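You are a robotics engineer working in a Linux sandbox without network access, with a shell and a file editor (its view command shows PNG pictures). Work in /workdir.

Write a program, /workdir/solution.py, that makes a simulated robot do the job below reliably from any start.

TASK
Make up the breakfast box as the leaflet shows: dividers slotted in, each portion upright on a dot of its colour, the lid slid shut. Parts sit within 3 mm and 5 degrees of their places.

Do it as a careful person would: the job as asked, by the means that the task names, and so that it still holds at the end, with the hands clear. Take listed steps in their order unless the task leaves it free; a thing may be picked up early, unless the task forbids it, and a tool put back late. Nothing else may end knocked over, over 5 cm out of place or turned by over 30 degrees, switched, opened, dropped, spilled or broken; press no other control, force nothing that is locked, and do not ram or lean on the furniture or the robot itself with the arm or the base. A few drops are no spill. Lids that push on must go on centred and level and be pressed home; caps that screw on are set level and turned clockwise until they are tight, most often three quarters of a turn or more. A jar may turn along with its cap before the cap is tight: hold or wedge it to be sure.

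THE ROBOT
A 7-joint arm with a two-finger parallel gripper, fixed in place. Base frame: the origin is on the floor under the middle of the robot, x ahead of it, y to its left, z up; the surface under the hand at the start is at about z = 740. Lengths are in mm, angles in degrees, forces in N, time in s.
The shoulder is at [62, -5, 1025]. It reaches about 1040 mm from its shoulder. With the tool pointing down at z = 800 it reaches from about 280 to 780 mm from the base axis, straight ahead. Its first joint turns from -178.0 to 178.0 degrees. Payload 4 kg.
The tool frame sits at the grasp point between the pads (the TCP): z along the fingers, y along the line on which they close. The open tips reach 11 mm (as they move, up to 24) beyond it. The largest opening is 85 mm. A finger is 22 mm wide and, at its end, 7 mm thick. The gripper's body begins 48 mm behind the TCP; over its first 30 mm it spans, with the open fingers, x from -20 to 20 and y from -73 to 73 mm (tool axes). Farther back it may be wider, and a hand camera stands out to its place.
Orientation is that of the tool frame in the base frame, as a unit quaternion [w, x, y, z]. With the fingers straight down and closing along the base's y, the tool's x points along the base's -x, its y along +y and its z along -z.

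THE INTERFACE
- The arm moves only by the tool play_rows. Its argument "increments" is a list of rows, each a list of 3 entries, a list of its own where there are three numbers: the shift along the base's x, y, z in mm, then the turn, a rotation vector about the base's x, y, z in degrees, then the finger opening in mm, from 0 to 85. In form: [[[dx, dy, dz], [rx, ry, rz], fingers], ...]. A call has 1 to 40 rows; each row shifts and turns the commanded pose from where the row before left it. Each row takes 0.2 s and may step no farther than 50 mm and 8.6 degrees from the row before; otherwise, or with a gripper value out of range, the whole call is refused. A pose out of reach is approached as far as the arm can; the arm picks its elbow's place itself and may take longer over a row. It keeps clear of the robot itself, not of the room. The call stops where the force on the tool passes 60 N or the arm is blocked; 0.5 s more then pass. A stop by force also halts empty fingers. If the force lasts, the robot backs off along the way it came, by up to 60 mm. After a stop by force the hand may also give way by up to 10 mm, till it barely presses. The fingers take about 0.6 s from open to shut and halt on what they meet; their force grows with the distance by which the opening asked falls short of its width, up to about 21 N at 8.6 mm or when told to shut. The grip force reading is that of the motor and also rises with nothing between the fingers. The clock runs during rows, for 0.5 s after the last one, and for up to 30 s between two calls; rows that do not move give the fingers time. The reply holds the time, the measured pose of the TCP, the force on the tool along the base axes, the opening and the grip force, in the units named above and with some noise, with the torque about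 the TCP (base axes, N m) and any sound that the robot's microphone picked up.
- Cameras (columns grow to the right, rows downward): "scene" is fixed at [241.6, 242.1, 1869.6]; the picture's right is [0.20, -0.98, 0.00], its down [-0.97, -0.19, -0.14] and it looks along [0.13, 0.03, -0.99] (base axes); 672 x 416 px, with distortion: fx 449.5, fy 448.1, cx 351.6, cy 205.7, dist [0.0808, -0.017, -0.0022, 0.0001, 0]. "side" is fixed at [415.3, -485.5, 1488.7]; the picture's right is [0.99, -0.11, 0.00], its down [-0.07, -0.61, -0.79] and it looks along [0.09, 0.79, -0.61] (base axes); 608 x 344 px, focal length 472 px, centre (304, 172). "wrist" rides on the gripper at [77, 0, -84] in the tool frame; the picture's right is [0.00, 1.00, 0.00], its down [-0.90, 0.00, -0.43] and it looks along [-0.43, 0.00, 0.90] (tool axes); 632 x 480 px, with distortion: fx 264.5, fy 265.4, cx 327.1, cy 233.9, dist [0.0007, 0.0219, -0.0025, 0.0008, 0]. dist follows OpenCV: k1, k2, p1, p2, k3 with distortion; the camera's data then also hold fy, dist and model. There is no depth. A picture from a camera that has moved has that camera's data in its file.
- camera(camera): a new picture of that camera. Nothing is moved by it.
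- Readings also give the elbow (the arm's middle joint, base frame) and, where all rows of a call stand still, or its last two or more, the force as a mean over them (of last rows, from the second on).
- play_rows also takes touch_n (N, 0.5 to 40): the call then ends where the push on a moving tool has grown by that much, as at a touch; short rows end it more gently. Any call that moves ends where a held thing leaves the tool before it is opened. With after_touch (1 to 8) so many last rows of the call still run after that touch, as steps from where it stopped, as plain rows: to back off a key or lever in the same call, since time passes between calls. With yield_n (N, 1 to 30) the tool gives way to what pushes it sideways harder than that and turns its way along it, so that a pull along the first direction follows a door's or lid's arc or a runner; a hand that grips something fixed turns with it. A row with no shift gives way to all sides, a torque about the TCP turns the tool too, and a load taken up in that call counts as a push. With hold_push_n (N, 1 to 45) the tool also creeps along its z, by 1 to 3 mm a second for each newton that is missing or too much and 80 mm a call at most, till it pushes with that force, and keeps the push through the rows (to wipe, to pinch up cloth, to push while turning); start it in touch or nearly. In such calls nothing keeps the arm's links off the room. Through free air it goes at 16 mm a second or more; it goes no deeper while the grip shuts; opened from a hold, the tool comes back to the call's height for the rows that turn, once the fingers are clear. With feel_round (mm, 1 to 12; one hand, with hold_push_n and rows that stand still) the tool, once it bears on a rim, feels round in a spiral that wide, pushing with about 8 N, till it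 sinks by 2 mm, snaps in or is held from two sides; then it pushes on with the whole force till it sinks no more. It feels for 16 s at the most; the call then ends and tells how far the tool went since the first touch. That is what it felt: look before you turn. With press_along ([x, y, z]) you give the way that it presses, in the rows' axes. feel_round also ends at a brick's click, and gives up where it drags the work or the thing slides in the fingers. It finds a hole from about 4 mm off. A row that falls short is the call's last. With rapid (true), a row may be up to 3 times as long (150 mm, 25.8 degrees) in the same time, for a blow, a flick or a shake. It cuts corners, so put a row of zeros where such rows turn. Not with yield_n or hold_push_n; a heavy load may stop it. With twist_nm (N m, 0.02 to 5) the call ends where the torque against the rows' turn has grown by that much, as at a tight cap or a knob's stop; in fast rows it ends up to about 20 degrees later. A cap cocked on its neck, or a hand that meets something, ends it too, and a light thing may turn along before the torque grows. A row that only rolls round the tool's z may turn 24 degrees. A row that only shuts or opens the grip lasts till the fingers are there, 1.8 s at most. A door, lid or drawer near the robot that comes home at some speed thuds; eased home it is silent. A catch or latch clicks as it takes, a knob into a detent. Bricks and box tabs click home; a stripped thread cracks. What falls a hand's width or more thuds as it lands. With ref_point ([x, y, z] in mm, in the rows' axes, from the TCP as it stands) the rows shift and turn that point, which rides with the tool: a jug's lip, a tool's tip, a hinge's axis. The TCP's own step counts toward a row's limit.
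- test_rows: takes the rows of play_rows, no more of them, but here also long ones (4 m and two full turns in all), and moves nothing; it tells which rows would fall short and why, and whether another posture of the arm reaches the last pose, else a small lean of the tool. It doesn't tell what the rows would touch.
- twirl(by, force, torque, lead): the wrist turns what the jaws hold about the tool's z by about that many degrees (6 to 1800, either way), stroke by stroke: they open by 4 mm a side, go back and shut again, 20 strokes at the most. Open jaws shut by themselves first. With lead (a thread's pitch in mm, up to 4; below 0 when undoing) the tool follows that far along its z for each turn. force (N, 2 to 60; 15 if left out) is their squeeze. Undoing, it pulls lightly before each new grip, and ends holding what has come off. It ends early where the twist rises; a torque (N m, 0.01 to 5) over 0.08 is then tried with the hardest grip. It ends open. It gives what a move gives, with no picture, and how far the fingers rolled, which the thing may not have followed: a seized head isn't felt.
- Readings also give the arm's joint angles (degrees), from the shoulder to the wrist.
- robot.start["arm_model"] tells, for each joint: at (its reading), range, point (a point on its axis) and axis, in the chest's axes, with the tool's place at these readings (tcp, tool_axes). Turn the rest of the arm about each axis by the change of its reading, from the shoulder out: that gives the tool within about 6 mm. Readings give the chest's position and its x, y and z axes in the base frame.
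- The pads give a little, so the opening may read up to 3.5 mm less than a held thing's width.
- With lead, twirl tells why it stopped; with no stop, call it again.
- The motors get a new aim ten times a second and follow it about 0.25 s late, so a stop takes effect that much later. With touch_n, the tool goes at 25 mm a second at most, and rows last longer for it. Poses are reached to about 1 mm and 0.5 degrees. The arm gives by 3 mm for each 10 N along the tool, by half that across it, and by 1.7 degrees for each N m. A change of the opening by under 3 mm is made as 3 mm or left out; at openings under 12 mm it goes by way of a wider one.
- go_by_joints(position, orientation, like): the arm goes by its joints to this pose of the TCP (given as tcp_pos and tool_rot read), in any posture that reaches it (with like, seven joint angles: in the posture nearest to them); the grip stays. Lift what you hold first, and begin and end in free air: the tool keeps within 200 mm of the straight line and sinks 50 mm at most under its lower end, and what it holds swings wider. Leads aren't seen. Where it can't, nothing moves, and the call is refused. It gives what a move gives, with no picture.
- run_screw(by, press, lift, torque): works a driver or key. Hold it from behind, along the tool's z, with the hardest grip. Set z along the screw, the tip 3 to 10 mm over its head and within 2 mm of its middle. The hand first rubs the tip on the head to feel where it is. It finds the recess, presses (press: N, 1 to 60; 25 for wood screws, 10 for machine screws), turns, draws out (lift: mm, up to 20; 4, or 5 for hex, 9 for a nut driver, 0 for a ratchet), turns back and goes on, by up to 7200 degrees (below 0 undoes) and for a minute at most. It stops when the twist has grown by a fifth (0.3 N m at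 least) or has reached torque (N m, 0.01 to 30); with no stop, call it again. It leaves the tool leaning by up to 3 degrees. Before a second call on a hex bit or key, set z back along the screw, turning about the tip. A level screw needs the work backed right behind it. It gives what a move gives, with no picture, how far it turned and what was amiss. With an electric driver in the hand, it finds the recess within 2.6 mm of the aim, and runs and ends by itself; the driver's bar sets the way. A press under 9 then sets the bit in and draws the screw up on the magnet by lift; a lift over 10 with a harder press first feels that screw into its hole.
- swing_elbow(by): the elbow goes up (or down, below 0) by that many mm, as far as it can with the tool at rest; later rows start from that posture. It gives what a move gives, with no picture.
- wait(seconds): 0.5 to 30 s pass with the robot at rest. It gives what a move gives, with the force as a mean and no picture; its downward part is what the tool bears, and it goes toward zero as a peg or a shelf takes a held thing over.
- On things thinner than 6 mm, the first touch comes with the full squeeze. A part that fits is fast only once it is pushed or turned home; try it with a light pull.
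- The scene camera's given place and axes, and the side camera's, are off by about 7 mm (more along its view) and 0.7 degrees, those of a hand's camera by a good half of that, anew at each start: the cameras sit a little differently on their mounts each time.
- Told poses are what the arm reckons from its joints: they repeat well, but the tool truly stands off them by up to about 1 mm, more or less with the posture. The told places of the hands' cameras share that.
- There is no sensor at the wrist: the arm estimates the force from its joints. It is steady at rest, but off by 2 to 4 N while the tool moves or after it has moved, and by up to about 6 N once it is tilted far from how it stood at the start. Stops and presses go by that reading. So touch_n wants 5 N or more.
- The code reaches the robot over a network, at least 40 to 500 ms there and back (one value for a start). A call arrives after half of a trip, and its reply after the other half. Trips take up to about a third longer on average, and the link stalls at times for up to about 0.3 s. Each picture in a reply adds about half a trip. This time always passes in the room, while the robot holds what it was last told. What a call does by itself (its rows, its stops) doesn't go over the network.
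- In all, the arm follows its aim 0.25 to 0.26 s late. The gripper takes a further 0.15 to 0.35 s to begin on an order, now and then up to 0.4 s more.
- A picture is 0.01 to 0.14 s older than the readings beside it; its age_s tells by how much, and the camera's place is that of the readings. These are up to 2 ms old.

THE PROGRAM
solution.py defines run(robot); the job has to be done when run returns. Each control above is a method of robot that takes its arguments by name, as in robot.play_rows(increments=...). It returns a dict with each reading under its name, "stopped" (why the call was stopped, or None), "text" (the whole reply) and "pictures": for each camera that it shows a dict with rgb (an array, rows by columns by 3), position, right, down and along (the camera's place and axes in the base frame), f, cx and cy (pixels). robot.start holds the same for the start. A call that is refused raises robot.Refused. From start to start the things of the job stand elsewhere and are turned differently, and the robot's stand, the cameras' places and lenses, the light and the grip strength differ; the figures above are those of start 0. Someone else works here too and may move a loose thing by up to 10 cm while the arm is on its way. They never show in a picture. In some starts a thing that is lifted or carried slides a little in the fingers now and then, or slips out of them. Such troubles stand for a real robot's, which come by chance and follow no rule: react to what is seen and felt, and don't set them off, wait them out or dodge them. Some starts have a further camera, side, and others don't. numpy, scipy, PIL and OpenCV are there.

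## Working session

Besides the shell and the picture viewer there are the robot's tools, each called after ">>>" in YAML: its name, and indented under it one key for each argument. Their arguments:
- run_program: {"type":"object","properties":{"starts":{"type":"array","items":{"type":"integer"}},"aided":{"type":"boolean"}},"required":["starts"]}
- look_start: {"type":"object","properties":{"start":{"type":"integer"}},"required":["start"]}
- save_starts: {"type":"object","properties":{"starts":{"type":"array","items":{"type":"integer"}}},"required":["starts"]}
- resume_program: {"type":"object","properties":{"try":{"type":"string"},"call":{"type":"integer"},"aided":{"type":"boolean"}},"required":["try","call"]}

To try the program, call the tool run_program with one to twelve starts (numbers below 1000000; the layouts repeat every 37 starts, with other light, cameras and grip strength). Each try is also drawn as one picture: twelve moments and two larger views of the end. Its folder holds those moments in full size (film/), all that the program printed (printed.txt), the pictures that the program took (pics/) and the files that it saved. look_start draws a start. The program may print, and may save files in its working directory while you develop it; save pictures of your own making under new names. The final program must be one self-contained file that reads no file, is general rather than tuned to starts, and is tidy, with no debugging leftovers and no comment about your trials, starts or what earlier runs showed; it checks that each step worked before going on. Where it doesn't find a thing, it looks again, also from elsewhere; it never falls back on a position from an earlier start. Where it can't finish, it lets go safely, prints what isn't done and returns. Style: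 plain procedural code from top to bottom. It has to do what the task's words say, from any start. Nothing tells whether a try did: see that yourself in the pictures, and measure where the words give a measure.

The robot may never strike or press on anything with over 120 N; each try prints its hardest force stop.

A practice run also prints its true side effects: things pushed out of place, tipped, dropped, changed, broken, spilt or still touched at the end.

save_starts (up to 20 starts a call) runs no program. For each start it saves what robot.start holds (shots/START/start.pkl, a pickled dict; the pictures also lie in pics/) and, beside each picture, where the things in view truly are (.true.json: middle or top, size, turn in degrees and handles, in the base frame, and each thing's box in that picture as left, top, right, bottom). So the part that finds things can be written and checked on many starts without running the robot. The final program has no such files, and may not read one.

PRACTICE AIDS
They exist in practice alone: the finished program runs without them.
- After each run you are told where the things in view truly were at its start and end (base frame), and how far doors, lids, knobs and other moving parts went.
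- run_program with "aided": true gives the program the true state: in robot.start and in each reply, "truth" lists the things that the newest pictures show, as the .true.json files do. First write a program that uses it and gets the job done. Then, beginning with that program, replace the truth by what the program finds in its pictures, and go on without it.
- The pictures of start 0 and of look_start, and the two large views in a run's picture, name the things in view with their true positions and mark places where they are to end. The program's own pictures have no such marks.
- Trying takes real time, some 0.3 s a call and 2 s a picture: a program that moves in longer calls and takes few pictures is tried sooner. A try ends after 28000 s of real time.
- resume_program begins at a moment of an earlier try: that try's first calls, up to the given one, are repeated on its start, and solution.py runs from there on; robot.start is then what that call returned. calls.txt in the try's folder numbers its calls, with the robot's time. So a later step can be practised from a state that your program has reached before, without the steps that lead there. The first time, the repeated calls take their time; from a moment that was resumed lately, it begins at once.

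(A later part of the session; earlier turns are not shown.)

```bash
cd /workdir && cat src/60_portion_sight.py src/70_portions.py
```

```text
# ------------------------------------------------------ seeing the portions

def stand(centre, axis):
    """A portion's pose: its z runs from the foot to the top, its y is level."""
    across = unit(np.cross(Z, axis)) if abs(axis[2]) < 0.9999 else Y
    across = unit(across - axis * (across @ axis))
    return pose(centre, np.array([np.cross(across, axis), across, axis]).T)


def lowest(colour, at):
    radius, height = PORTIONS[colour]
    rise = abs(at.R[2, 2])
    return at.p[2] - rise * height / 2 - math.sqrt(max(0.0, 1 - rise ** 2)) * radius


def portion_outline(colour, at, eye):
    """A portion's rims and the two lines that bound its side; only those in view point outward."""
    radius, height = PORTIONS[colour]
    eye = local(at, eye)
    parts = []
    for end, rounding in zip((1, -1), ROUNDING[colour in JARS]):
        points, tangents, outward = ring_outline(Z * end * (height / 2 - rounding), radius - rounding, 32)
        over_face, over_side = end * eye[2] - height / 2, outward @ eye - radius
        bounds = (over_face > 0) != (over_side > 0)
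        normals = unit(np.where(bounds[:, None], outward * abs(over_face) + Z * end * np.abs(over_side)[:, None],
                                outward + Z * end))
        shown = bounds | ((over_side > 0) & (end > 0))
        parts.append((points + rounding * normals, tangents, normals * shown[:, None]))
    reach = math.hypot(*eye[:2])
    for side in (1, -1):
        outward = level(heading(eye) + side * math.degrees(math.acos(min(radius / reach, 1.0))))
        parts.append(line_outline(radius * outward - Z * (height / 2 - 4), radius * outward + Z * (height / 2 - 1),
                                  outward * (reach > 2 * radius), 4.0))
    return moved_outline(at, joined(parts))


def label_outline(colour, at, eye):
    """The two edges of a jar's label; only the parts that face the eye point outward."""
    points, tangents, outward = ring_outline(np.zeros(3), PORTIONS[colour][0], 32)
    shown = np.sum(outward * unit(local(at, eye) - points), axis=1) > 0.25
    return moved_outline(at, joined([(points + Z * height, tangents, np.outer(shown, Z * np.sign(height)))
                                     for height in LABEL_EDGES]))


def fit_portion(views, colour, at, spread, reaches, usable=in_sight):
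    """Fit a portion to the edges in the views; spread is for its shift in the frame's and its turn in its own axes."""
    def posed(x):
        return nudged(shifted(at, x[:3]), [0, 0, 0, x[3], x[4], 0])

    x, share = fit_outline(sights_of(views, lambda x, eye: portion_outline(colour, posed(x), eye), usable),
                           spread, reaches)
    return posed(x), share


def colour_scores(views, colour, centres, axes):
    """How well portions with these centres and axes cover their colour, and no more than that."""
    radius, height = PORTIONS[colour]
    middle = centres.mean(axis=0)
    patch = grid((-45, -45), (46, 46), 3.0, 0.0).reshape(-1, 3)
    total, weight = np.zeros(len(centres)), np.full(len(centres), 10.0)
    for view in views:
        frame = stand(middle, unit(view.camera.p - middle))
        seen = in_sight(view, place(frame, patch))
        if seen.mean() < 0.3:
            continue
        maps, uv = colour_maps(view), project(view, place(frame, patch[seen]))
        own = sample(maps[colour], uv)
        merit = own - 0.6 * (sample(maps["mat"], uv) + sample(maps["wood"], uv))
        if colour in JARS:
            merit += 0.5 * sample(maps["white"], uv)
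        facing = axes @ frame.R
        along = unit(facing[:, :2] + [1e-6, 0])
        offset = np.float32(patch[seen][None, :, :2] - local(frame, centres)[:, None, :2])
        length = np.abs(offset[..., 0] * along[:, :1] + offset[..., 1] * along[:, 1:])
        width = np.abs(offset[..., 1] * along[:, :1] - offset[..., 0] * along[:, 1:])
        outside = np.maximum(width - radius, length - np.hypot(facing[:, :1], facing[:, 1:2]) * height / 2
                             - np.abs(facing[:, 2:]) * np.sqrt(np.maximum(radius ** 2 - width ** 2, 0)))
        cover = np.clip(0.5 - outside / 3, 0, 1)
        total += cover @ merit - (np.clip(3.0 - outside / 3, 0, 1) - cover) @ own
        weight += cover.sum(axis=1)
    return total / weight


def colour_score(views, colour, at):
    return float(colour_scores(views, colour, at.p[None], at.R[None, :, 2])[0])


def colour_shares(views, at):
    """How much of a portion at this pose shows each colour."""
    inner = place(at, np.vstack([ring_outline(Z * height, 13.0, 12)[0] for height in (-14, 0, 12, 19)]))
    pixels = [(colour_maps(view), project(view, inner[in_sight(view, inner)])) for view in views]
    return {colour: float(np.mean(np.concatenate([sample(maps[colour], uv) for maps, uv in pixels] + [[0.0]])))
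            for colour in PORTIONS}


def rested(views, colour, at, grounds, usable=in_sight):
    """Fit a portion again as it must rest on the nearest ground: upright, on its side or leaning; with a score."""
    lean = angle_between(at.R[:, 2] * np.sign(at.R[2, 2]), Z)
    axis, freedom = (([0, 0, 1], [0.01, 0.01]) if lean < 12 else ([1, 1, 0], [5, 0.01]) if lean > 80
                     else ([1, 1, 1], [4, 4]))
    at = stand(at.p, unit(at.R[:, 2] * axis))
    gap = min((ground - lowest(colour, at) for ground in grounds), key=abs)
    at, share = fit_portion(views, colour, shifted(at, Z * gap), [3, 3, 0.01, *freedom], (4, 3, 2), usable)
    return colour_score(views, colour, at) + share - 0.05 * all(axis), stand(at.p, at.R[:, 2])


def portion_near(views, colour, spot):
    """A score and the pose of a portion of about this colour near a spot, standing or lying."""
    radius, height = PORTIONS[colour]
    guesses = []
    for axes, rise in (([Z], height / 2), ([level(angle) for angle in range(0, 180, 20)], radius)):
        centres = np.vstack([grid(spot[:2] - 12, spot[:2] + 13, 4.0, ground + rise).reshape(-1, 3)
                             for ground in (MAT, TABLE)])
        centres, axes = np.repeat(centres, len(axes), axis=0), np.tile(axes, (len(centres), 1))
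        scores = colour_scores(views, colour, centres, axes)
        best = scores.argmax()
        if scores[best] > -0.1:
            at, share = fit_portion(views, colour, stand(centres[best], axes[best]), [5, 5, 3, 8, 8], (6, 4, 2, 2))
            afloat = max(0.0, lowest(colour, at) - 5, TABLE - 5 - lowest(colour, at))
            guesses.append((colour_score(views, colour, at) + share - afloat / 10, stand(at.p, at.R[:, 2])))
    return max(guesses, key=lambda guess: guess[0], default=(0.0, None))


def best_rest(views, colour, at):
    """The best of the ways in which a portion may rest near this pose, also aslant on the mat's edge; with a score."""
    height = PORTIONS[colour][1]
    guesses = [rested(views, colour, way, [ground]) for way in (at, turned_over(at)) for ground in (MAT, TABLE)]
    if abs(at.R[2, 2]) > 0.7:
        top = (at.p + at.R[:, 2] * np.sign(at.R[2, 2]) * height / 2) * [1, 1, 0] + Z * (TABLE + height + 3.5)
        for axis in (turn(17.0 * level(angle)) @ Z for angle in range(0, 360, 45)):
            leaning = fit_portion(views, colour, stand(top - axis * height / 2, axis), [5, 5, 3, 8, 8], (6, 4, 2))[0]
            guesses.append(rested(views, colour, leaning, (MAT, TABLE)))
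    return max(guesses, key=lambda guess: guess[0])


def spot_portions(views, colours, taken):
    """A pose or None for each portion in this list of colours, leaving out the solids that are taken."""
    points = grid((-480, -275), (640, 125), 4.0, 20.0)
    free = np.all([distance_to(solid, points) > 8 for solid in taken], axis=0)
    guesses = []
    for colour in dict.fromkeys(colours):
        cover = cv2.blur(mean_plan(views, lambda view: colour_maps(view)[colour], points), (7, 7))
        cover = (cover - 0.7 * cv2.blur(cover, (21, 21))) * free
        for spot in peaks(cover, points, colours.count(colour) + 2, 30.0, max(0.06, 0.35 * cover.max())):
            near = [view for view in views if in_sight(view, points[spot][None])[0]]
            score, at = portion_near(near, colour, points[spot])
            guesses.append((score * min(1.0, 0.4 + 0.3 * len(near)), at, near))
    things = []
    for score, at, near in sorted(guesses, key=lambda guess: -guess[0]):
        if score > 0.55 and all(np.linalg.norm(at.p - other.p) > 30 for _, other, _ in things):
            things.append((score, at, near))
    shares = [colour_shares(near, at) for _, at, near in things]
    merit = np.array([[score * math.sqrt(share[colour]) for (score, _, _), share in zip(things, shares)]
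                      for colour in colours])
    poses = [None] * len(colours)
    for row, column in zip(*linear_sum_assignment(merit, maximize=True)):
        if merit[row, column] > 0.25:
            _, at, near = things[column]
            at = fit_portion(near, colours[row], at, [3, 3, 3, 8, 8], (3, 2))[0]
            poses[row] = rested(near, colours[row], at, (MAT, TABLE))[1]
    return poses


def lettering(views, colour, at, end, usable):
    """The contrast of fine detail on one end's face (1 top, -1 foot) in each view that shows it."""
    face = place(at, grid((-12, -12), (12.1, 12.1), 0.8, end * PORTIONS[colour][1] / 2))
    inner = np.linalg.norm(face - face.mean(axis=(0, 1)), axis=-1) < 11
    contrasts = []
    for view in views:
        if unit(view.camera.p - at.p) @ at.R[:, 2] * end > 0.45 and usable(view, face[inner]).all():
            tone = np.log(sample(view.rgb, project(view, face))[..., :2] + 6).mean(axis=-1)
            detail = cv2.GaussianBlur(tone, (0, 0), 0.7) - cv2.GaussianBlur(tone, (0, 0), 2.5)
            contrasts.append(float(detail[inner].std()))
    return contrasts


def label_height(views, colour, at, usable):
    """How far the label on a portion's side lies from its middle toward its top; 0 if no view shows it."""
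    heights = np.arange(-16.0, 16.1, 0.5)
    ink = np.zeros(len(heights))
    for view in views:
        eye = local(at, view.camera.p)
        arc = [PORTIONS[colour][0] * level(heading(eye) + angle) for angle in np.arange(-50, 50.1, 2.0)]
        side = place(at, arc + heights[:, None, None] * Z)
        seen = usable(view, side).all(axis=0)
        if abs(unit(eye)[2]) < 0.9 and seen.sum() > 20:
            light = shade(sample(view.rgb, project(view, side[:, seen])))[..., 0]
            ink += (np.percentile(light, 70, axis=1) if colour in JARS
                    else np.abs(light - gaussian_filter1d(light, 3.0, axis=1)).mean(axis=1))
    ink = np.maximum(ink - np.percentile(ink, [15, 90]).mean(), 0)
    return float(ink @ heights / (ink.sum() + 1e-9))


def portion_solids(but=None):
    """The portions that are still outside the box."""
    return [can(at, *PORTIONS[COLOURS[index]]) for index, at in enumerate(bench.portions)
            if at and index >= bench.packed and index != but]


def survey():
    """Find the portions that are not yet packed, looking farther round while one is missing."""
    views = []
    for spots in ([(300, -140), (440, -150), (450, 0), (320, 0)], [(520, -70), (230, -60), (370, -70)],
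                  [(130, -200), (-80, -200), (-280, -190), (-330, -60), (-200, -120)]):
        views += [look_at((x, y, 15), 330.0, 90.0 if x < 400 else 60.0, 25.0) for x, y in spots]
        bench.portions[bench.packed:] = spot_portions(views, COLOURS[bench.packed:], [box_block()])
        if all(bench.portions[bench.packed:]):
            return


def inspect(index):
    """Measure a portion and its neighbours from close by; returns the views."""
    spot = bench.portions[index].p
    views = views_round(spot, 215.0, 60.0)
    for other in range(bench.packed, len(COLOURS)):
        at, colour = bench.portions[other], COLOURS[other]
        if at and np.linalg.norm(at.p - spot) < 90 and not in_box(at):
            score, seen = portion_near(views, colour, at.p)
            if score < 0.9: debug("inspect", other, score, seen and seen.p - at.p)
            if score < 0.55:
                raise Trouble(f"the {colour} portion is no longer where it was")
            _, seen = best_rest(views, colour, seen) if other == index else rested(views, colour, seen, (MAT, TABLE))
            bench.portions[other] = seen if seen.R[:, 2] @ at.R[:, 2] > 0 else turned_over(seen)
    return views


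def turned_over(at):
    return stand(at.p, -at.R[:, 2])


def find_top(index, views):
    """Tell a portion's top from its foot, unless it stands as it was found.

    The label on its side lies nearer to the foot, and only the top is lettered.
    """
    at, colour = bench.portions[index], COLOURS[index]
    if abs(at.R[2, 2]) < 0.5:
        away = at.R[:, 2] * np.sign(at.R[:, 2] @ (level(outward_yaw(at.p)) + 0.3 * X))
        views = views + [look_at(at.p - 70 * away, 200.0, heading(away), 40.0)]
    elif colour not in bench.handled:
        bench.portions[index] = at if at.R[2, 2] > 0 else turned_over(at)
        return
    usable = seen_past(portion_solids(index))
    faces = [end * np.clip(2.5 * math.log(contrast / PLAIN + 1e-3), -1, 1)
             for end in (1, -1) for contrast in lettering(views, colour, at, end, usable)]
    debug("top", np.round(faces, 1), label_height(views, colour, at, usable))
    if 2 * sum(faces) / (len(faces) + 0.5) < label_height(views, colour, at, usable):
        bench.portions[index] = turned_over(at)


# ------------------------------------------------------ packing the portions

def in_box(at):
    return distance_to(box_block(), at.p) < 0


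def dot_place(index):
    return chain(bench.box, pose(DOTS[index] + Z * PORTIONS[COLOURS[index]][1] / 2, np.eye(3)))


def portion_grips(colour):
    """The ways to hold a portion, as the tool's pose on it and the width held: by its sides, or by its ends."""
    radius, height = PORTIONS[colour]
    grips = []
    for slant in range(-180, 180, 5):
        R = tool_down(0.0, slant)
        along = -R[2, 2] * abs(R[2, 2]) * (36.5 - height / 2)
        grips.append((pose(Z * along + R[:, 2] * (9.0 - tip_reach(2 * radius)), R), 2 * radius))
    for roll in (90, -90):
        R = turn(X * roll) @ tool_down(0.0)
        grips.append((pose(R[:, 2] * (5.0 - tip_reach(height)), R), height))
    return grips


def best_hold(colour, at, grip, opening, solids, least=0.3):
    """The best tool pose for this grip on a portion, turned any way about its axis, or None."""
    holds = []
    for spin in range(0, 360, 15):
        tool = chain(nudged(at, [0, 0, 0, 0, 0, spin]), grip)
        tilt = angle_between(tool.R[:, 2], -Z)
        if tilt < 62 and abs(tool.R[2, 1]) < 0.2 and reachable(tool):
            room = min(clearance(shifted(tool, Z * up), opening, solids, min(MAT, lowest(colour, at)) - 1)
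                       for up in (0.0, 14.0, 32.0))
            merit = min(room, 6.0) + 0.08 * min(reach_margin(tool), 15.0) - 0.02 * tilt
            holds += [SimpleNamespace(tool=tool, room=room, merit=merit)] * (room > least)
    return max(holds, key=lambda hold: hold.merit, default=None)


def obstacles(but):
    return box_solids() + portion_solids(but)


def picks_of(index):
    """The grips with which a portion can be taken from where it is: (grip, width, hold)."""
    colour, at, solids = COLOURS[index], bench.portions[index], obstacles(index)
    options = [(grip, width, best_hold(colour, at, grip, width + 5, solids, -1.0 if in_box(at) else 0.3))
               for grip, width in portion_grips(colour)]
    return [option for option in options if option[2]]


def best_plan(index, picks, targets):
    """The best way to take a portion and set it down at one of these poses, or None."""
    solids, plans = obstacles(index), []
    for target, (grip, width, pick) in itertools.product(targets, picks):
        put = best_hold(COLOURS[index], target, grip, width + RELEASE, solids)
        if put:
            plans.append(SimpleNamespace(index=index, pick=pick, width=width, target=target,
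                                         merit=pick.merit + 2 * put.merit))
    return max(plans, key=lambda plan: plan.merit, default=None)


def free_spots():
    """Bare places on the mat, first those on the portions' side of the box."""
    for x, y in ((310, -100), (-280, -150)):
        views = [look_at((x + more, y, 0), 330.0, 90.0, 20.0) for more in (-40, 40)]
        points = grid((x - 150, y - 170), (x + 170, y + 190), 4.0, MAT)
        bare = np.max([np.prod(plan_view(view, colour_maps(view)["mat"], points), axis=0) for view in views], axis=0)
        room = 4.0 * cv2.distanceTransform(np.pad(np.uint8(cv2.blur(bare, (3, 3)) > 0.4), 1), cv2.DIST_L2, 5)[1:-1, 1:-1]
        for solid in obstacles(None):
            room = np.minimum(room, distance_to(solid, points + Z * 20))
        for spot in peaks(room, points, 3, 50.0, 52.0):
            yield points[spot]


def plan_aside(index, spot, picks):
    """A way to set a portion down on a bare spot: upright, or else lying so that it can be stood up next."""
    colour = COLOURS[index]
    radius, height = PORTIONS[colour]
    plan = best_plan(index, picks, [stand(spot + Z * height / 2, Z)])
    if plan:
        return plan
    lying = [stand(spot + Z * radius, level(angle)) for angle in range(0, 360, 20)]
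    slanted = [(grip, width) for grip, width in portion_grips(colour) if 0.6 < -grip.R[2, 2] < 0.72]
    handy = [at for at in lying if any(best_hold(colour, at, grip, width + 16, obstacles(index)) for grip, width in slanted)]
    return best_plan(index, picks[::2], handy) or best_plan(index, picks, handy) or best_plan(index, picks[::2], lying)


def plan_move(index):
    """The next move that brings a portion nearer to its dot: there at once, upright first, or a neighbour away."""
    picks = picks_of(index)
    plan = best_plan(index, picks, [dot_place(index)])
    if plan:
        return plan
    here = bench.portions[index].p
    others = [other for other in range(index + 1, len(COLOURS))
              if bench.portions[other] and np.linalg.norm(bench.portions[other].p - here) < 90]
    for mover in [index] + sorted(others, key=lambda other: np.linalg.norm(bench.portions[other].p - here)):
        picks = picks if mover == index else picks_of(mover)
        for spot in free_spots() if picks else ():
            plan = plan_aside(mover, spot, picks)
            if plan:
                return plan
    raise Trouble(f"there is no way to take the {COLOURS[index]} portion")


def take_portion(plan):
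    colour, at = COLOURS[plan.index], bench.portions[plan.index]
    grip = chain(inverse(at), plan.pick.tool)
    travel(shifted(plan.pick.tool, Z * 70), opening=85.0)
    view = look()
    lying = abs(at.R[2, 2]) < 0.5
    seen, share = fit_portion([view], colour, at, [2, 2, 0.2, 2 if lying else 0.2, 0.2], (8, 4, 2),
                              seen_past(obstacles(plan.index), -3.0))
    if share < 0.55 or plan.pick.room < 3 or np.linalg.norm(seen.p - at.p) > 2.5: debug("hover", share, colour_score([view], colour, seen), seen.p - at.p, "room", plan.pick.room, "tilt", angle_between(plan.pick.tool.R[:, 2], -Z))
    if share < 0.4 or np.linalg.norm(seen.p - at.p) > 5:
        raise Trouble(f"the {colour} portion is no longer where it was")
    tool = chain(seen, grip)
    set_fingers(plan.width + 5 + np.clip(plan.pick.room, -1.0, 12.0))
    if lower(tool, 38.0, 8.0):
        raise Trouble(f"the fingers met something beside the {colour} portion")
    bench.handled.add(colour)
    grasp(f"{colour} portion", can(inverse(grip), *PORTIONS[colour]), plan.width, plan.width - 10)
    move(shifted(tool, Z * 25), step=6.0)


def measure_held_portion(colour, view):
    """Fit the held portion. It may have slid down between the pads, or sit askew in them."""
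    def fitted(start, spread, reaches, doubt):
        def slid(x):
            return pose(start.p + x[:3], turn([x[3], x[4], 0]) @ start.R)

        def outline(x, eye):
            return joined([part(colour, chain(view.tool, slid(x)), eye) for part in parts])

        x, share = fit_outline(sights_of([view], outline), spread, reaches)
        return share - doubt, slid(x)

    parts = [portion_outline, label_outline] if colour in JARS else [portion_outline]
    fits = [fitted(arm.held.pose, [0.8, 0.5, 0.3, 0.1, 0.2], (6, 4, 3, 2), 0.0)]
    fits += [fitted(shifted(arm.held.pose, -drop * tool.R[2]), [0.8, 0.5, 0.3, 0.1, 0.5], (4, 3, 2), 0.12)
             for tool in (view.tool, arm.held.origin) for drop in (3.0, 6.0, 9.0)]
    axis = arm.held.pose.R[:, 2]
    if max(share for share, _ in fits) < 0.55 and abs(unit(arm.mount.p - arm.held.pose.p) @ axis) < 0.9:
        skews = [turn(15.0 * level(angle)) for angle in range(0, 360, 45)]
        askew = [fitted(chain(pose(Z * 12 - R @ Z * 12, R), arm.held.pose), [3, 1.5, 3, 4, 6], (8, 5, 3, 2), 0.2)
                 for R in skews]
        fits += [(share, held) for share, held in askew if angle_between(held.R[:, 2], axis) > 8]
    share, held = max(fits, key=lambda fit: fit[0])
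    debug_held(view, chain(view.tool, held), share)
    if share < 0.25:
        raise Trouble(f"the {colour} portion is not seen in the hand")
    arm.held.pose = held


def put_portion(plan):
    colour, packing = COLOURS[plan.index], in_box(plan.target)
    measure_held_portion(colour, look())
    put = best_hold(colour, plan.target, inverse(arm.held.pose), plan.width + RELEASE, obstacles(plan.index), -2.0)
    if not put:
        raise Trouble(f"the {colour} portion lies badly in the hand")
    spun = chain(inverse(plan.target), chain(put.tool, arm.held.pose))
    travel(shifted(put.tool, Z * 75))
    view = look()
    measure_held_portion(colour, view)
    if packing:
        track_box(view)
    target = chain(dot_place(plan.index) if packing else plan.target, spun)
    tool = tool_for(target)
    travel(shifted(tool, Z * 75))
    if not lower(shifted(tool, Z * 4), 38.0, 8.0):
        settle()
        debug_set = arm.at.p - tool.p
        move(shifted(tool, (arm.aim.p - arm.at.p) * [1, 1, 0] - Z), step=2.5, touch_n=8.0)
    if (arm.at.p - tool.p)[2] > 12:
        raise Trouble(f"the {colour} portion met something on its way down")
    settle()
    if np.linalg.norm((arm.at.p - tool.p)[:2]) > 0.7 or abs((arm.at.p - tool.p)[2]) > 1.5: debug("set", arm.at.p - tool.p, arm.force)
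    release(plan.width + RELEASE - arm.held.width)
    bench.portions[plan.index] = target


def fit_on_dot(views, index):
    """A packed portion's pose, upright somewhere in its cell, and the share of its outline that fits."""
    hiding = [solid for solid in box_solids() if distance_to(solid, dot_place(index).p) > 0]
    starts = [shifted(dot_place(index), shift) for shift in [0 * X] + [8 * level(angle) for angle in range(0, 360, 45)]]
    return max((fit_portion(views, COLOURS[index], start, [3, 3, 0.01, 0.01, 0.01], (6, 4, 2, 2), seen_past(hiding))
                for start in starts), key=lambda fit: fit[1])


def miss_from_dot(index):
    """Measure from above how far a portion that was put into the box stands from its dot."""
    colour = COLOURS[index]
    free_hand()
    view = look()
    track_box(view)
    at, share = fit_on_dot([view], index)
    if share < 0.6 or np.linalg.norm(at.p - dot_place(index).p) > 1.5: debug("check", share, colour_shares([view], at)[colour], local(dot_place(index), at.p))
    if share < 0.4:
        raise Trouble(f"the {colour} portion is not seen on its dot")
    bench.portions[index] = at
    return np.linalg.norm(at.p - dot_place(index).p)


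def pack(index):
    """Move portions until this one stands on its dot."""
    try:
        for _ in range(6):
            if not bench.portions[index]:
                survey()
            if not bench.portions[index]:
                raise Trouble(f"the {COLOURS[index]} portion was not found")
            if not in_box(bench.portions[index]):
                find_top(index, inspect(index))
            debug_truth(index)
            plan = plan_move(index)
            take_portion(plan)
            put_portion(plan)
            if in_box(plan.target):
                miss = miss_from_dot(index)
                if miss < 2.3 or (miss < 3 and not best_plan(index, picks_of(index), [dot_place(index)])):
                    bench.packed += 1
                    return
        raise Trouble(f"the {COLOURS[index]} portion is not yet on its dot")
    except Trouble:
        bench.portions[index] = None
        raise
```

```bash
cd /workdir && cat src/80_lid.py src/90_run.py dev/rec.py dev/drops.py
```

```text
# ----------------------------------------------------------------- the lid

def lid_handle(at):
    return block(at, Z * (LID[2] + HANDLE[2]) / 2, HANDLE)


def fit_lid(views, at, spread, reaches, hiding=()):
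    """Fit the lid's plate and handle to the edges in the views; spread is for its shift and turn in its own axes."""
    plate = sights_of(views, lambda x, eye: block_outline(nudged(at, x), LID, eye, 6.0), seen_past(hiding))
    handle = sights_of(views, lambda x, eye: block_outline(lid_handle(nudged(at, x)).pose, HANDLE, eye, 3.0))
    x, share = fit_outline(plate + handle, spread, reaches)
    return nudged(at, x), share


def spot_lid(views):
    """The pose of the lid where it lies outside the box, or None."""
    points = grid((-480, -330), (560, 100), 4.0, MAT + LID[2])
    walnut = mean_plan(views, lambda view: colour_maps(view)["brown"], points + Z * (HANDLE[2] - 4))
    wood = mean_plan(views, lambda view: colour_maps(view)["wood"], points)
    mat = mean_plan(views, lambda view: colour_maps(view)["mat"], points)
    border, _, outward = block_outline(pose(np.zeros(3), np.eye(3)), LID * [1, 1, 0.001], Z * 1e4, 25.0)
    border, outward = border[outward[:, 2] > 0, :2], outward[outward[:, 2] > 0, :2]
    weight = np.full(len(border), 1 / len(border))
    patterns = [np.array([(x, 0, 0.1) for x in np.linspace(-16, 16, 5)]), np.c_[border - 7 * outward, 0.5 * weight],
                np.r_[np.c_[border + 5 * outward, weight], np.c_[border - 5 * outward, -weight]]]
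    at, score = peak_pose(*best_matches([walnut, wood, mat], patterns, points, np.arange(-90, 90, 2.0)), points)
    at, share = fit_lid(views, shifted(at, -Z * LID[2] / 2), [4, 4, 0.5, 0.1, 0.1, 2], (8, 4, 2), [box_block()])
    return at if score > 0.6 and share > 0.5 else None


def lid_views(x, y):
    return [look_at((x + more, y, 0), 330.0, 90.0, 15.0) for more in (-40, 40)]


def find_lid():
    for x, y in ((0, -190), (250, -130), (-250, -170), (0, -190)):
        at = spot_lid(lid_views(x, y))
        if at:
            return at
    raise Trouble("the lid was not found")


def lid_place(along):
    """The lid in the box's grooves, its middle this far along."""
    return chain(bench.box, pose([along, 0, GROOVE + LID[2] / 2], np.eye(3)))


def lid_entering(depth, inset, rise, skew):
    """The lid askew at the box's mouth, its front corner leading and the other one a little higher.

    The leading corner is this deep in the box and this high over the sill; at the mouth,
    the lid's side is this far from the wall of the front groove.
    """
    across = inset + depth * math.tan(math.radians(skew)) - LID[1] / 2 - LID_PLAY
    corner = pose([MOUTH - depth, across, GROOVE + rise], turn(-Z * skew) @ turn(X * skew / 10))
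    return chain(bench.box, chain(corner, pose(LID / 2, np.eye(3))))


def lid_over_rim(grip, side):
    """The lid just over the box and off to one side, where the hand camera sees the other side's rim."""
    return nudged(lid_place(190.0 if grip.R[0, 0] < 0 else 80.0), [0, 24.0 * side, 19.0, 0, 0, 0])


def lid_grip(at):
    """The tool's pose on the lid's handle with which the arm best reaches the lid and the box's mouth."""
    def grip_of(yaw, tilt):
        R = tool_down(yaw, tilt)
        return pose(Z * (LID[2] / 2 + 2.5 + 11 * abs(R[2, 0])) - R[:, 2] * tip_reach(HANDLE[1]), R)

    def merit(grip):
        frames = (at, shifted(at, Z * 80), lid_entering(-10, 8, 19, 7), lid_over_rim(grip, 1), lid_place(135.0))
        margins = [min(reach_margin(tool), clearance(tool, 32.0, [], TABLE) + 5)
                   for tool in (chain(frame, grip) for frame in frames)]
        return min(8.0, *margins) - angle_between(grip.R[:, 2], -Z) / 10

    grip = max((grip_of(yaw, tilt) for yaw in (180.0, 0.0) for tilt in range(-10, 35, 5)), key=merit)
    debug("grip", grip.R[0], merit(grip))
    return grip


def take_lid():
    at = find_lid()
    track_box()
    grip = lid_grip(at)
    travel(shifted(chain(at, grip), Z * 70), opening=85.0)
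    seen, share = fit_lid([look()], at, [2, 2, 0.3, 0.01, 0.01, 0.5], (6, 3, 2), [box_block()])
    if share < 0.5:
        raise Trouble("the lid is no longer where it was")
    tool = chain(seen, grip)
    set_fingers(32.0)
    if lower(tool, 28.0, 8.0):
        raise Trouble("the fingers met something beside the lid's handle")
    grasp("lid", block(inverse(grip), np.zeros(3), LID), HANDLE[1], 0.0)
    move(shifted(tool, Z * 30), shifted(tool, Z * 80), step=8.0)


def measure_held_lid(view):
    seen, share = fit_lid([view], chain(view.tool, arm.held.pose), [2, 1, 2, 1, 2, 1], (10, 5, 3, 2))
    debug_held(view, seen, share)
    if share < 0.5:
        raise Trouble("the lid is not seen in the hand")
    arm.held.pose = chain(inverse(view.tool), seen)


def arm_solids():
    """Blocks round the arm's three long links."""
    joints = [shoulder(), place(arm.base, arm.reading["elbow"]), place(arm.at, -Z * WRIST_TO_TCP), arm.at.p]
    return [block(stand((a + b) / 2, unit(b - a)), np.zeros(3), (150, 150, np.linalg.norm(b - a) + 120))
            for a, b in zip(joints, joints[1:])]


def overview():
    """The scene camera's view, and a test for what the arm leaves open in it."""
    settle()
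    return make_view(arm.robot.camera(camera="scene")["pictures"]["scene"], False), seen_past(arm_solids())


def box_drift(before):
    """How far the box has been pushed along since this overview; 0 where the arm hides it."""
    (first, was_open), (second, is_open) = before, overview()
    points = place(bench.box, grid((-150, -44), (60, 45), 4.0, 40.0)).reshape(-1, 3)
    points = points[was_open(first, points) & is_open(second, points)]
    if len(points) < 150:
        return 0.0
    old = shade(sample(first.rgb, project(first, points)))
    shifts = np.arange(0.0, 61.0, 1.0)
    changes = np.array([shade(sample(second.rgb, project(second, points - shift * bench.box.R[:, 0]))) - old
                        for shift in shifts])
    drift = shifts[np.abs(changes - np.median(changes, axis=1, keepdims=True)).mean(axis=(1, 2)).argmin()]
    if drift: debug("drift", drift)
    return drift


def sight_mouth():
    """Measure the box past both sides of the held lid, with the arm much as it will stand to slide it in."""
    views = []
    for side in (1, -1):
        move(tool_for(lid_over_rim(inverse(arm.held.pose), side)), step=20.0)
        raise_elbow()
        views.append(look())
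        measure_held_lid(views[-1])
    old = bench.box
    at, share = fit_box(views, bench.box)
    debug("box", share, local(old, at.p), turn_of(old.R.T @ at.R)[2] * 10)
    if share < 0.5:
        raise Trouble("the box is not seen beside the lid")
    bench.box = at


def enter_lid():
    """Set one corner of the lid against its groove, square the lid up and slide it in till the box bears it."""
    sight_mouth()
    move(tool_for(lid_entering(-10, 8, 19, 7)), step=15.0)
    measure_held_lid(look())
    outside = tool_for(lid_entering(-10, 8, 3, 7))
    move(outside, step=5.0)
    before = overview()
    stopped = None
    for way in ((8, 8, 3, 7), (8, 8, 0, 7), (8, -2, 0, 7), (16, -2, 0, 5), (26, -1.2, 0, 0)):
        stopped = stopped or move(tool_for(lid_entering(*way)), step=2.0, swivel=0.6, touch_n=15.0)
    bench.box = nudged(bench.box, [0, -0.6, 0, 0, 0, -0.35])
    for along in (MOUTH + LID[0] / 2 - 30, 260.0, 200.0, 135.0):
        stopped = stopped or move(tool_for(lid_place(along)), step=5.0, touch_n=15.0)
        if stopped or (along > 150 and box_drift(before) > 14):
            break
    else:
        bench.lid = chain(arm.at, arm.held.pose)
        old = bench.box
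        at, share = fit_box([look()], bench.box)
        debug("in", share, local(old, at.p), arm.force)
        if share > 0.35:
            return release(11.0)
    bench.lid = None
    move(tool_for(lid_place(MOUTH + LID[0] / 2 + 20)), step=8.0)
    raise Trouble("the lid did not run into its grooves")


def lid_gap():
    """Measure from above how far the lid is from shut."""
    free_hand()
    along = local(bench.box, bench.lid.p)[0]
    view = look_at(place(bench.box, [along / 2 - 20, 0, RIM]), 260.0, 90.0, 20.0)
    track_box(view)
    starts = [lid_handle(lid_place(along + more)).pose for more in (0, 10, -10, 20, 30)]
    handle, share = max((fit_block([view], HANDLE, start, [5, 1, 1, 0.01, 0.01, 0.01], (8, 4, 2)) for start in starts),
                        key=lambda fit: fit[1])
    debug("gap", share, local(bench.box, handle.p))
    if share < 0.5:
        raise Trouble("the lid is not seen on the box")
    along = local(bench.box, handle.p)[0]
    bench.lid = lid_place(along)
    return along - LID_SHUT


def push_lid(gap):
    """Push the lid home by its handle with the fingers shut."""
    start, end = LID_SHUT + gap + 7, LID_SHUT - 2.5

    def pusher(along, R):
        tip = np.array([along + HANDLE[0] / 2 + 11, 0, GROOVE + LID[2] + 4 + 7 * abs(R[1, 2])])
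        return chain(bench.box, pose(tip - R[:, 2] * tip_reach(0.0), R))

    def merit(R):
        margins = [reach_margin(shifted(pusher(along, R), Z * up)) for along in (start, end) for up in (0, 45)]
        return min(8.0, *margins) - angle_between(R[:, 2], -Z) / 10

    R = max((turn(X * lean) @ tool_down(yaw) for yaw in (0.0, 180.0) for lean in range(0, 35, 5)), key=merit)
    travel(shifted(pusher(start, R), Z * 45), opening=0.0)
    if lower(pusher(start, R), 25.0, 8.0):
        raise Trouble("the fingers met something behind the lid's handle")
    if not move(pusher(min(start, LID_SHUT + 8), R), step=5.0, touch_n=25.0):
        move(pusher(end, R), step=2.0, touch_n=25.0)
    settle()
    along = LID_SHUT + max(0.0, local(bench.box, arm.at.p)[0] - local(bench.box, pusher(LID_SHUT, R).p)[0])
    bench.lid = lid_place(along)
    move(pusher(along + 5, R), step=5.0)


def shut_lid():
    if not bench.lid:
        take_lid()
        enter_lid()
    for _ in range(3):
        gap = lid_gap()
        if gap < 1.0:
            return
        push_lid(gap)
    raise Trouble("the lid does not slide home")


# ----------------------------------------------------------------- the job

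def attempt(step, *arguments):
    """Do a step; after trouble, free the hand and begin it anew. Returns whether it was done."""
    for _ in range(5):
        try:
            step(*arguments)
            return True
        except (Trouble, arm.robot.Refused) as trouble:
            print(f"Trouble: {trouble}")
        for _ in range(2):
            try:
                free_hand()
                break
            except (Trouble, arm.robot.Refused) as trouble:
                print(f"Trouble: {trouble}")
    return False


def run(robot):
    start_arm(robot)
    steps = [("finding the box", find_box), ("measuring the box", calibrate), ("the long divider", slot_divider, 0)]
    steps += [(f"short divider {index}", slot_divider, index) for index in range(1, 5)]
    steps += [(f"the {colour} portion", pack, index) for index, colour in enumerate(COLOURS)]
    steps += [("the lid", shut_lid)]
    for number, (_, *step) in enumerate(steps):
        if not attempt(*step):
            print("Not done: " + ", ".join(name for name, *_ in steps[number:]))
            return
    print("The breakfast box is made up.")
import pickle, time
np.set_printoptions(precision=1, suppress=True, linewidth=200)
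LOG=[]
_make_view=make_view
TRUTH=[None]
import builtins
DBG=open('debug.txt','w')
def dprint(*a,**k): builtins.print(*a,file=DBG,flush=True,**k)
def print(*a):
    dprint(*a)
    if "dropped" not in str(a): builtins.print(LABEL[0],*a)
class Spy:
    def __init__(s,r):
        s.n=0
        for k,p in r.start['pictures'].items(): p['_n']=k
        s.r=r; s.start=r.start; s.Refused=r.Refused; TRUTH[0]=r.start.get('truth')
    def __getattr__(s,k):
        def f(**a):
            o=getattr(s.r,k)(**a)
            if k=='camera':
                o['pictures'][a['camera']]['_n']=s.n; s.n+=1
            if o.get('truth'): TRUTH[0]=o['truth']
            if o.get('stopped'): dprint('   STOP',LABEL[0],o['time'],k,o['stopped'][:60],np.round(chain(arm.base,pose(o['tcp_pos'],np.eye(3))).p))
            if 'sound' in o.get('text','').lower(): dprint('   SOUND',LABEL[0],[l[:60] for l in o['text'].split('\n') if 'sound' in l.lower()])
            return o
        return f
LABEL=['']
def make_view(picture,on_hand):
    v=_make_view(picture,on_hand)
    import sys
    fr=sys._getframe(1); names=[]
    while fr and len(names)<5: names.append(fr.f_code.co_name); fr=fr.f_back
    LOG.append(dict(label=LABEL[0],callers=names,n=picture['_n'],joints=arm.reading['joint angles'],lid=bench.lid,told=v.told,on_hand=on_hand,width=v.width,focal=v.focal,centre=v.centre,dist=v.dist,truth=TRUTH[0],box=getattr(bench,'box',None),base=arm.base,held=arm.held and SimpleNamespace(**vars(arm.held)),portions=list(bench.portions),packed=bench.packed,dividers=bench.dividers,time=arm.reading['time']))
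    return v
def dump():
    pickle.dump(dict(views=LOG,arm={k:v for k,v in vars(arm).items() if k not in('robot','reading')},bench=vars(bench)),open('views.pkl','wb'))
def true_pose(t):
    return chain(arm.base,pose(t['centre'],turn(Z*t['yaw'])))
def debug(*a,**k):
    dprint(LABEL[0],*[round(float(x),2) if isinstance(x,(float,np.floating)) else (x[:40] if isinstance(x,str) else x) for x in a],**k)
def truths(word):
    return [(true_pose(t),t) for t in TRUTH[0] or [] if word in t['name']]
NAMES={'stra':'red','marm':'orange','plum':'purple','nut ':'brown','bisc':'yellow','gree':'green','grou':'black','crea':'white','suga':'pink'}
def debug_truth(i):
    if not TRUTH[0]: return
    at=bench.portions[i]; c=[(np.linalg.norm(true_pose(t).p-at.p),true_pose(t).p,t['tilt']) for t in TRUTH[0] or [] if NAMES.get(t['name'][:4])==COLOURS[i]]
    if c: _,p,t=min(c,key=lambda a:a[0])
    if c and (np.linalg.norm(at.p-p)>2 or t or at.R[2,2]<0.99): debug('at',at.p,'err',at.p-p,'tilt',angle_between(at.R[:,2],Z),t)

def report():
    if not TRUTH[0]: return
    D=[p for p,t in truths('divider')]
    if len(D)<5: return
    c=np.mean([d.p for d in D],0)*[1,1,0]; S=sorted((d.p for d in D[1:]),key=lambda p:p[0]); B=pose(c,turn(Z*heading(3*(S[3]-S[0])+S[2]-S[1])))
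    out=[]
    for p,t in truths(''):
        q=local(B,p.p)
        if NAMES.get(t['name'][:4]): e=min((q-d for d in DOTS),key=np.linalg.norm); out.append(f"{t['name'][:4]} {e[0]:.1f},{e[1]:.1f}"+(f" TILT {t['tilt']}" if t['tilt'] else ''))
        if 'lid' in t['name']: out.append(f'lid {q}')
    dprint('box',c,round(heading(B.R[:,0]),1),'; '.join(out))

def debug_held(view,seen,share):
    was=chain(view.tool,arm.held.pose); d=(seen.p-was.p)@view.tool.R; r=turn_of(seen.R@was.R.T)@view.tool.R
    c=[(np.linalg.norm(true_pose(t).p-seen.p),t) for t in TRUTH[0] or []]; e=None
    if c and 'lid' not in arm.held.name: t=min(c,key=lambda a:a[0])[1]; e=(true_pose(t).p-seen.p)@view.tool.R
    if share<0.5 or np.linalg.norm(d)>2 or np.linalg.norm(r)>1.2 or (e is not None and np.linalg.norm(e)>3): debug('held',arm.held.name[:6],share,d,r,'true-seen',e)
_attempt=attempt
def attempt(step,*a):
    LABEL[0]=step.__name__[0]+''.join(map(str,a)) if a else step.__name__[:4]
    if step.__name__ in SKIP: return True
    return _attempt(step,*a)
SKIP=[]
_run=run
def run(robot):
    try:
        _run(Spy(robot)); report()
        dprint('box at',bench.box.p,round(heading(bench.box.R[:,0]),1),'cpu',round(time.process_time()))
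    finally: dump()
def debug_lag(error):
    if not arm.reading['stopped'] and (np.linalg.norm(error.p)>4 or np.linalg.norm(turn_of(error.R))>2): debug('lag',arm.reading['time'],error.p,turn_of(error.R),arm.force)
def debug_astray(at):
    c=[(np.linalg.norm(p.p-at.p),p,t) for p,t in truths('divider')]
    if c: _,p,t=min(c,key=lambda a:a[0]); debug('astray',at.p,'err',at.p-p.p,'tilt',angle_between(at.R[:,2],Z),t['tilt'],'top',heading(at.R[:,2]))
_push=push
def push(tool,shift): debug('push',tool.p,shift,'lean',angle_between(tool.R[:,2],-Z)); return _push(tool,shift)
SKIP+=['pack','shut_lid']
_lower_divider=lower_divider; DROPPED=set(); RNG=[]
def lower_divider(i):
    if not RNG: RNG.append(np.random.default_rng(int(abs(arm.camera_error[0])*1e5)))
    if i not in DROPPED:
        DROPPED.add(i)
        goal=tool_for(nudged(divider_slot(i),[0,0,76,0,0,RNG[0].choice([-1,1])*(25 if i else 15)]))
        up=shifted(arm.aim,Z*(goal.p[2]-arm.aim.p[2]))
        rows=rows_to(up,arm.aim,0.0,40.0,8.0)+rows_to(goal,up,0.0,40.0,8.0)
        k=RNG[0].integers(0,max(1,len(rows)-2)); arm.held=None
        dprint('--- drop',i,k,len(rows),arm.reading['time'])
        play([(s,t,14.0 if n>=k else 0.0) for n,(s,t,g) in enumerate(rows)]); set_fingers(14.0)
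        raise Trouble('dropped')
    return _lower_divider(i)
```

```bash
cd /workdir && for s in 56 6 71 51; do echo "=== $s"; cat runs/038_start$s/debug.txt | cut -c1-170 | head -60; done; ls runs/038_start56
```

```text
=== 56
s0 hover 0.85 [-0.  -0.5 -0. ]
--- drop 0 0 5 58.6
Trouble: dropped
s0 far [  -7.5 -135.7   -3.2] 1.23
s0 near [  -0.4 -135.8   -4.9] 1.38
s0 fits [9.2 9.3 9.1 9.1 9.1]
s0 fit [   0.7 -136.     1.2] 0.91 rise 0.0 [0.2 2.9]
s0 astray [   0.7 -136.     1.2] err [-0.6 -0.1  0.1] tilt 90.0 90 top -89.91
   STOP s0 108.8 play_rows stopped in row 7: the force on the tool changed by as much a [ 100. -135.   30.]
s0 touch 8.33 [0.6 1.  0.9]
Trouble: the fingers met something on their way down
s0 far [   0.3 -134.8   -5.6] 1.39
s0 near [   1.8 -135.3   -5.2] 1.44
s0 fits [9.2 9.  9.  9.  9. ]
s0 fit [   0.7 -135.9    0.8] 0.9 rise -0.0 [2.3 0.2]
s0 astray [   0.7 -135.9    0.8] err [-0.6  0.1 -0.4] tilt 90.0 90 top -89.91
   STOP s0 162.4 play_rows stopped in row 7: the force on the tool changed by as much a [ 101. -136.   30.]
s0 touch 8.91 [ 1.7 -1.6  1.2]
Trouble: the fingers met something on their way down
s0 far [   0.7 -134.5   -5.3] 1.37
s0 near [   0.4 -135.    -5.6] 1.44
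s0 fits [9.1 9.1 9.  8.9 8.9]
s0 fit [   0.7 -135.7    0.9] 0.9 rise -0.0 [3.  0.2]
s0 astray [   0.7 -135.7    0.9] err [-0.6  0.3 -0.3] tilt 90.0 90 top -89.93
   STOP s0 215.7 play_rows stopped in row 7: the force on the tool changed by as much a [ 100. -136.   30.]
s0 touch 8.92 [-0.  -1.4  0.5]
Trouble: the fingers met something on their way down
s0 far [   0.6 -135.    -4.6] 1.39
s0 near [   1.  -135.4   -4.4] 1.45
s0 fits [9.1 9.1 8.9 8.9 8.9]
s0 fit [   0.8 -135.8    0.8] 0.89 rise -0.0 [2.5 0.2]
s0 astray [   0.8 -135.8    0.8] err [-0.6  0.1 -0.3] tilt 90.0 90 top -89.91
   STOP s0 268.8 play_rows stopped in row 8: the force on the tool changed by as much a [ 101. -136.   30.]
s0 touch 8.83 [ 0.6 -1.1  1.4]
Trouble: the fingers met something on their way down
Not done: the long divider, short divider 1, short divider 2, short divider 3, short divider 4, the red portion, the orange portion, the purple portion, the brown portion
box [-231.8  -85.3    0. ] -0.0 stra 524.4,-11.5; marm 543.1,113.9; plum 589.6,5.0 TILT 90; nut  338.4,-85.5; bisc 339.5,84.6; gree 411.2,-80.6; grou 632.8,2.8; crea 365.
box at [0. 0. 0.] 0.0 cpu 29
=== 6
s0 hover 0.82 [ 0.   0.2 -0. ]
--- drop 0 0 5 55.8
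Trouble: dropped
s0 far [-387.6 -136.2   71.2] 1.05
s0 near [29.8  9.3  3.7] 0.22
s0 far [-402.4 -116.6   56.9] 0.53
s0 near [-10.9  69.3  17.7] 0.13
s0 far [ 57.7 -44.   19.4] 0.31
s0 near [-407.7 -105.3   38.7] 0.73
s0 fits [2.7 1.6 1.6 1.6 1.3]
s0 fit [-406.9 -106.3   38. ] 0.16 rise -0.0 [6.  2.3]
s0 far [  0.9 -76.3  -4.7] 1.27
s0 near [-388.1  -45.8   65.3] 0.69
s0 fits [2.9 2.6 1.8 2.4 2.2]
s0 fit [-387.9  -46.4   67.9] 0.24 rise 0.0 [0.2 0.9]
s0 far [  -8.4 -100.6   27.6] 0.2
s0 near [-381.   -62.7   43.6] 0.52
s0 fits [1.9 3.2 2.3 2.5 2.4]
s0 fit [-379.3  -60.3   47.4] 0.25 rise -90.0 [1.5 1.9]
Trouble: the fallen divider was not found
s0 hover 0.88 [ 0.  -0.1 -0. ]
s0 check 0.83 [-0.  -0.2 -0.7]
s1 hover 0.72 [-0.2  0.4 -0. ]
--- drop 1 2 6 256.6
Trouble: dropped
s1 far [-14.5  62.  109.1] 0.39
s1 near [  4.  122.9  25.9] 0.54
s1 fits [3.4 3.3 3.6 3.5 3.4]
s1 fit [  7.1 122.3  26.5] 0.36 rise -0.0 [0.  0.1]
s1 far [67.5 65.2  2.9] 0.24
s1 near [62.7 74.5 12.3] 0.35
s1 fits [2.1 2.  1.9 2.  1.7]
s1 fit [63.8 74.4 10.9] 0.2 rise 0.0 [0. 0.]
s1 far [-172.6  -39.8   10.8] 0.42
s1 near [-171.8  -39.5   13.5] 0.33
s1 fits [6.8 5.5 6.  4.7 4.9]
s1 fit [-172.3  -41.8   11.2] 0.6 rise -90.0 [0.2 0.6]
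s1 astray [-172.3  -41.8   11.2] err [4.  0.8 0.7] tilt 0.0 0 top -49.02
Trouble: the fallen divider cannot be taken
s1 far [-171.9  -40.3   14.9] 0.27
s1 near [-172.1  -40.2   13.8] 0.31
s1 fits [6.3 5.9 5.8 4.5 4.3]
s1 fit [-172.9  -42.    10. ] 0.58 rise 90.0 [0.7 0.2]
s1 astray [-172.9  -42.    10. ] err [ 3.4  0.6 -0.5] tilt 0.0 0 top 7.51
Trouble: the fallen divider cannot be taken
s1 far [-171.9  -39.9   13.3] 0.28
s1 near [-171.9  -40.2   13.7] 0.3
s1 fits [6.9 6.4 5.6 5.6 4.8]
s1 fit [-171.9  -41.7   11.6] 0.56 rise 90.0 [0.1 0.3]
s1 astray [-171.9  -41.7   11.6] err [4.5 0.9 1.2] tilt 0.0 0 top -60.07
Trouble: the fallen divider cannot be taken
s1 far [-172.7  -39.8   14.8] 0.26
s1 near [-172.5  -40.3   15. ] 0.31
s1 fits [7.  5.6 5.8 5.  4.9]
s1 fit [-172.7  -41.8   10.7] 0.58 rise 90.0 [0.5 0.1]
s1 astray [-172.7  -41.8   10.7] err [3.6 0.8 0.2] tilt 0.0 0 top -35.2
Trouble: the fallen divider cannot be taken
Not done: short divider 1, short divider 2, short divider 3, short divider 4, the red portion, the orange portion, the purple portion, the brown portion, the yellow porti
box [-222.6  -52.     0. ] 9.0 stra 389.0,-122.8; marm 508.6,-212.6; plum 567.7,-128.9 TILT 90; nut  342.2,-196.3; bisc 457.7,-113.6; gree 585.7,-2.2; grou 471.3,-37.0; c
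box at [-0.1 -0.1  0.5] -0.0 cpu 57
=== 71
s0 hover 0.75 [-0.  -0.9  0. ]
--- drop 0 0 5 54.0
Trouble: dropped
s0 far [-388.5 -136.5   69. ] 1.11
s0 near [-43.4   5.1  89.4] 0.38
s0 fits [3.1 2.7 2.2 2.2 2.3]
s0 fit [-43.2   4.6  94.9] 0.23 rise -0.0 [0. 0.]
s0 far [-398.6 -114.1   63.1] 0.72
s0 near [-320.1  115.     0.3] 0.35
s0 fits [2.2 2.4 2.4 2.4 2.4]
s0 fit [-321.1  116.9   -1.3] 0.24 rise -0.0 [0.1 0.1]
s0 far [ -8.2 -59.    7. ] 0.53
s0 near [-400.5 -128.8    5. ] 0.68
s0 fits [3.  2.9 2.2 2.  2.2]
s0 fit [-401.5 -130.4   13. ] 0.22 rise 0.0 [4.4 1.3]
s0 far [  4.1 -74.8  -5.9] 1.21
s0 near [-390.2  -66.    63. ] 0.92
s0 fits [1.6 1.1 0.9 0.9 0.8]
s0 fit [-390.2  -66.1   62.9] 0.09 rise 0.0 [0.  0.9]
s0 far [647.6  11.   80.5] 0.6
s0 near [788.  -43.1  58.1] 1.66
s0 fits [0.5 1.4 0.5 0.4 0.5]
s0 fit [787.7 -43.4  63.6] 0.05 rise -90.0 [0.4 0.2]
Trouble: the fallen divider was not found
s0 hover 0.57 [ 0.  -0.4  0. ]
s0 check 0.93 [ 0.  -0.2 -0. ]
s1 hover 0.83 [-0.4 -0.4  0. ]
--- drop 1 3 6 254.5
Trouble: dropped
s1 far [-49.9  50.3 107.6] 0.5
s1 near [-26.4 135.2  25.3] 0.75
s1 fits [2.9 3.  2.7 2.8 2.9]
s1 fit [-27.3 139.1  27.1] 0.29 rise -0.0 [0.1 0.1]
s1 far [ 52.9 119.4  15.8] 0.53
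s1 near [-36.8 -67.1 100.9] 1.07
s1 fits [0. 0. 0. 0. 0.]
=== 51
s0 hover 0.72 [ 0.  -0.6  0. ]
--- drop 0 0 5 53.6
Trouble: dropped
s0 far [-377.4 -133.2   84.1] 0.96
s0 near [-111.9 -100.    23.2] 0.13
s0 far [-355.1  -89.8   67. ] 0.53
s0 near [20.3 18.6 55.5] 0.11
s0 far [   8.3 -100.5   25.5] 0.2
s0 lag 130.1 [15.6 -4.3  7.2] [ 1.7 -1.4 -4.5] [-0.4 -0.3  0.2]
s0 unwind it fell short [65.6, 19.3, -60.4, 127.4, 56.1, 58.9, -126.3]
s0 lag 142.4 [53.7 29.8 11.1] [ 0.5 -2.2 -1.1] [-1.7  0.3  0.4]
s0 unwind it fell short [97.6, 5.3, -8.6, 129.6, 40.9, 44.9, -103.5]
Trouble: the arm did not get where it should: it fell short
s0 far [-213.6 -127.7   86.8] 0.38
s0 near [-15.2 -86.6  19.3] 0.43
s0 fits [6.3 5.8 6.1 5.9 4.8]
s0 fit [-12.1 -86.4  12.9] 0.61 rise -0.0 [0.3 0.2]
s0 astray [-12.1 -86.4  12.9] err [-11.5  12.5  -2.1] tilt 90.0 0 top -89.56
s0 push [-187.7  -91.7   18.7] [48.   0.4  0. ] lean 15.0
s0 touch -0.81 [ 0.8 -0.8  4.6]
s0 far [ 38.2 -83.1  -9.1] 0.33
s0 near [-347.9  -62.    49. ] 0.7
s0 fits [1.7 1.8 1.6 1.1 1.4]
s0 fit [-347.6  -62.8   48.4] 0.16 rise -90.0 [1.4 0.2]
s0 far [-355.8  -90.5   66.5] 0.38
s0 near [23.3 21.4 62.3] 0.1
s0 far [ 12.1 -85.   16.4] 0.17
s0 lag 257.3 [15.7 -5.4  8. ] [ 2.  -1.2 -4.4] [ 0.7  0.  -0.2]
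s0 unwind it fell short [66.3, 19.2, -59.4, 127.4, 56.4, 58.5, -126.4]
s0 lag 270.4 [54.6 31.  10.6] [ 0.3 -1.8 -1.1] [ 0.  -1.7 -0.8]
s0 unwind it fell short [96.0, 5.4, -10.5, 129.7, 41.6, 45.3, -104.4]
Trouble: the arm did not get where it should: it fell short
s0 far [ 39.4 -97.9  10.8] 0.31
s0 near [-348.8  -60.5   38. ] 0.74
s0 fits [1.4 1.3 1.6 1.4 1.9]
s0 fit [-349.2  -62.1   42.8] 0.19 rise 0.0 [1.6 2.2]
s0 far [-374.1 -125.9   77.5] 0.4
s0 near [ 1.2 16.7 54.6] -0.02
s0 far [ 47.7 -86.4   3.6] 0.15
s0 lag 340.2 [15.6 -4.5  8.1] [ 1.7 -1.2 -4.4] [ 0.1 -0.8  0.7]
s0 unwind it fell short [66.3, 19.4, -59.5, 127.3, 56.2, 59.0, -126.5]
s0 lag 352.8 [53.7 28.7 11.8] [ 0.  -2.1 -1. ] [-1.2 -0.5  0.3]
s0 unwind it fell short [93.0, 6.1, -13.9, 129.0, 41.6, 45.9, -104.7]
Trouble: the arm did not get where it should: it fell short
s0 far [ 39.7 -97.7  10.1] 0.31
s0 near [-350.5  -62.7   37.6] 0.76
s0 fits [1.4 1.7 1.3 1.4 1.4]
s0 fit [-350.5  -62.5   40.8] 0.14 rise -90.0 [0.8 1.1]
s0 far [-355.7  -90.8   66.8] 0.5
s0 near [40.1 16.6 21.7] 0.15
s0 far [ 37.8 -87.6  21.3] 0.15
s0 lag 420.7 [14.5 -4.7  7.2] [ 1.9 -1.4 -4.1] [-0.1 -0.4 -0.1]
s0 unwind it fell short [66.3, 19.2, -59.7, 127.4, 56.0, 58.7, -126.9]
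s0 lag 434.8 [53.9 29.2 10.9] [ 0.1 -1.8 -0.9] [-0.4 -0.4 -0.2]
s0 unwind it fell short [93.5, 6.0, -13.4, 129.1, 41.6, 46.0, -104.9]
Trouble: the arm did not get where it should: it fell short
Not done: the long divider, short divider 1, short divider 2, short divider 3, short divider 4, the red portion, the orange portion, the purple portion, the brown portion
box [-224.8  -78.5    0. ] 0.0 stra 594.0,38.0 TILT 90; marm 596.1,-43.0 TILT 90; plum 402.3,24.6; nut  401.6,-71.9; bisc 544.5,-21.4; gree 502.7,117.9; grou 409.4,120.7;
box at [0. 0. 0.] 0.0 cpu 42
calls.txt
debug.txt
film
film.png
pics
printed.txt
solution.py
views.pkl
```

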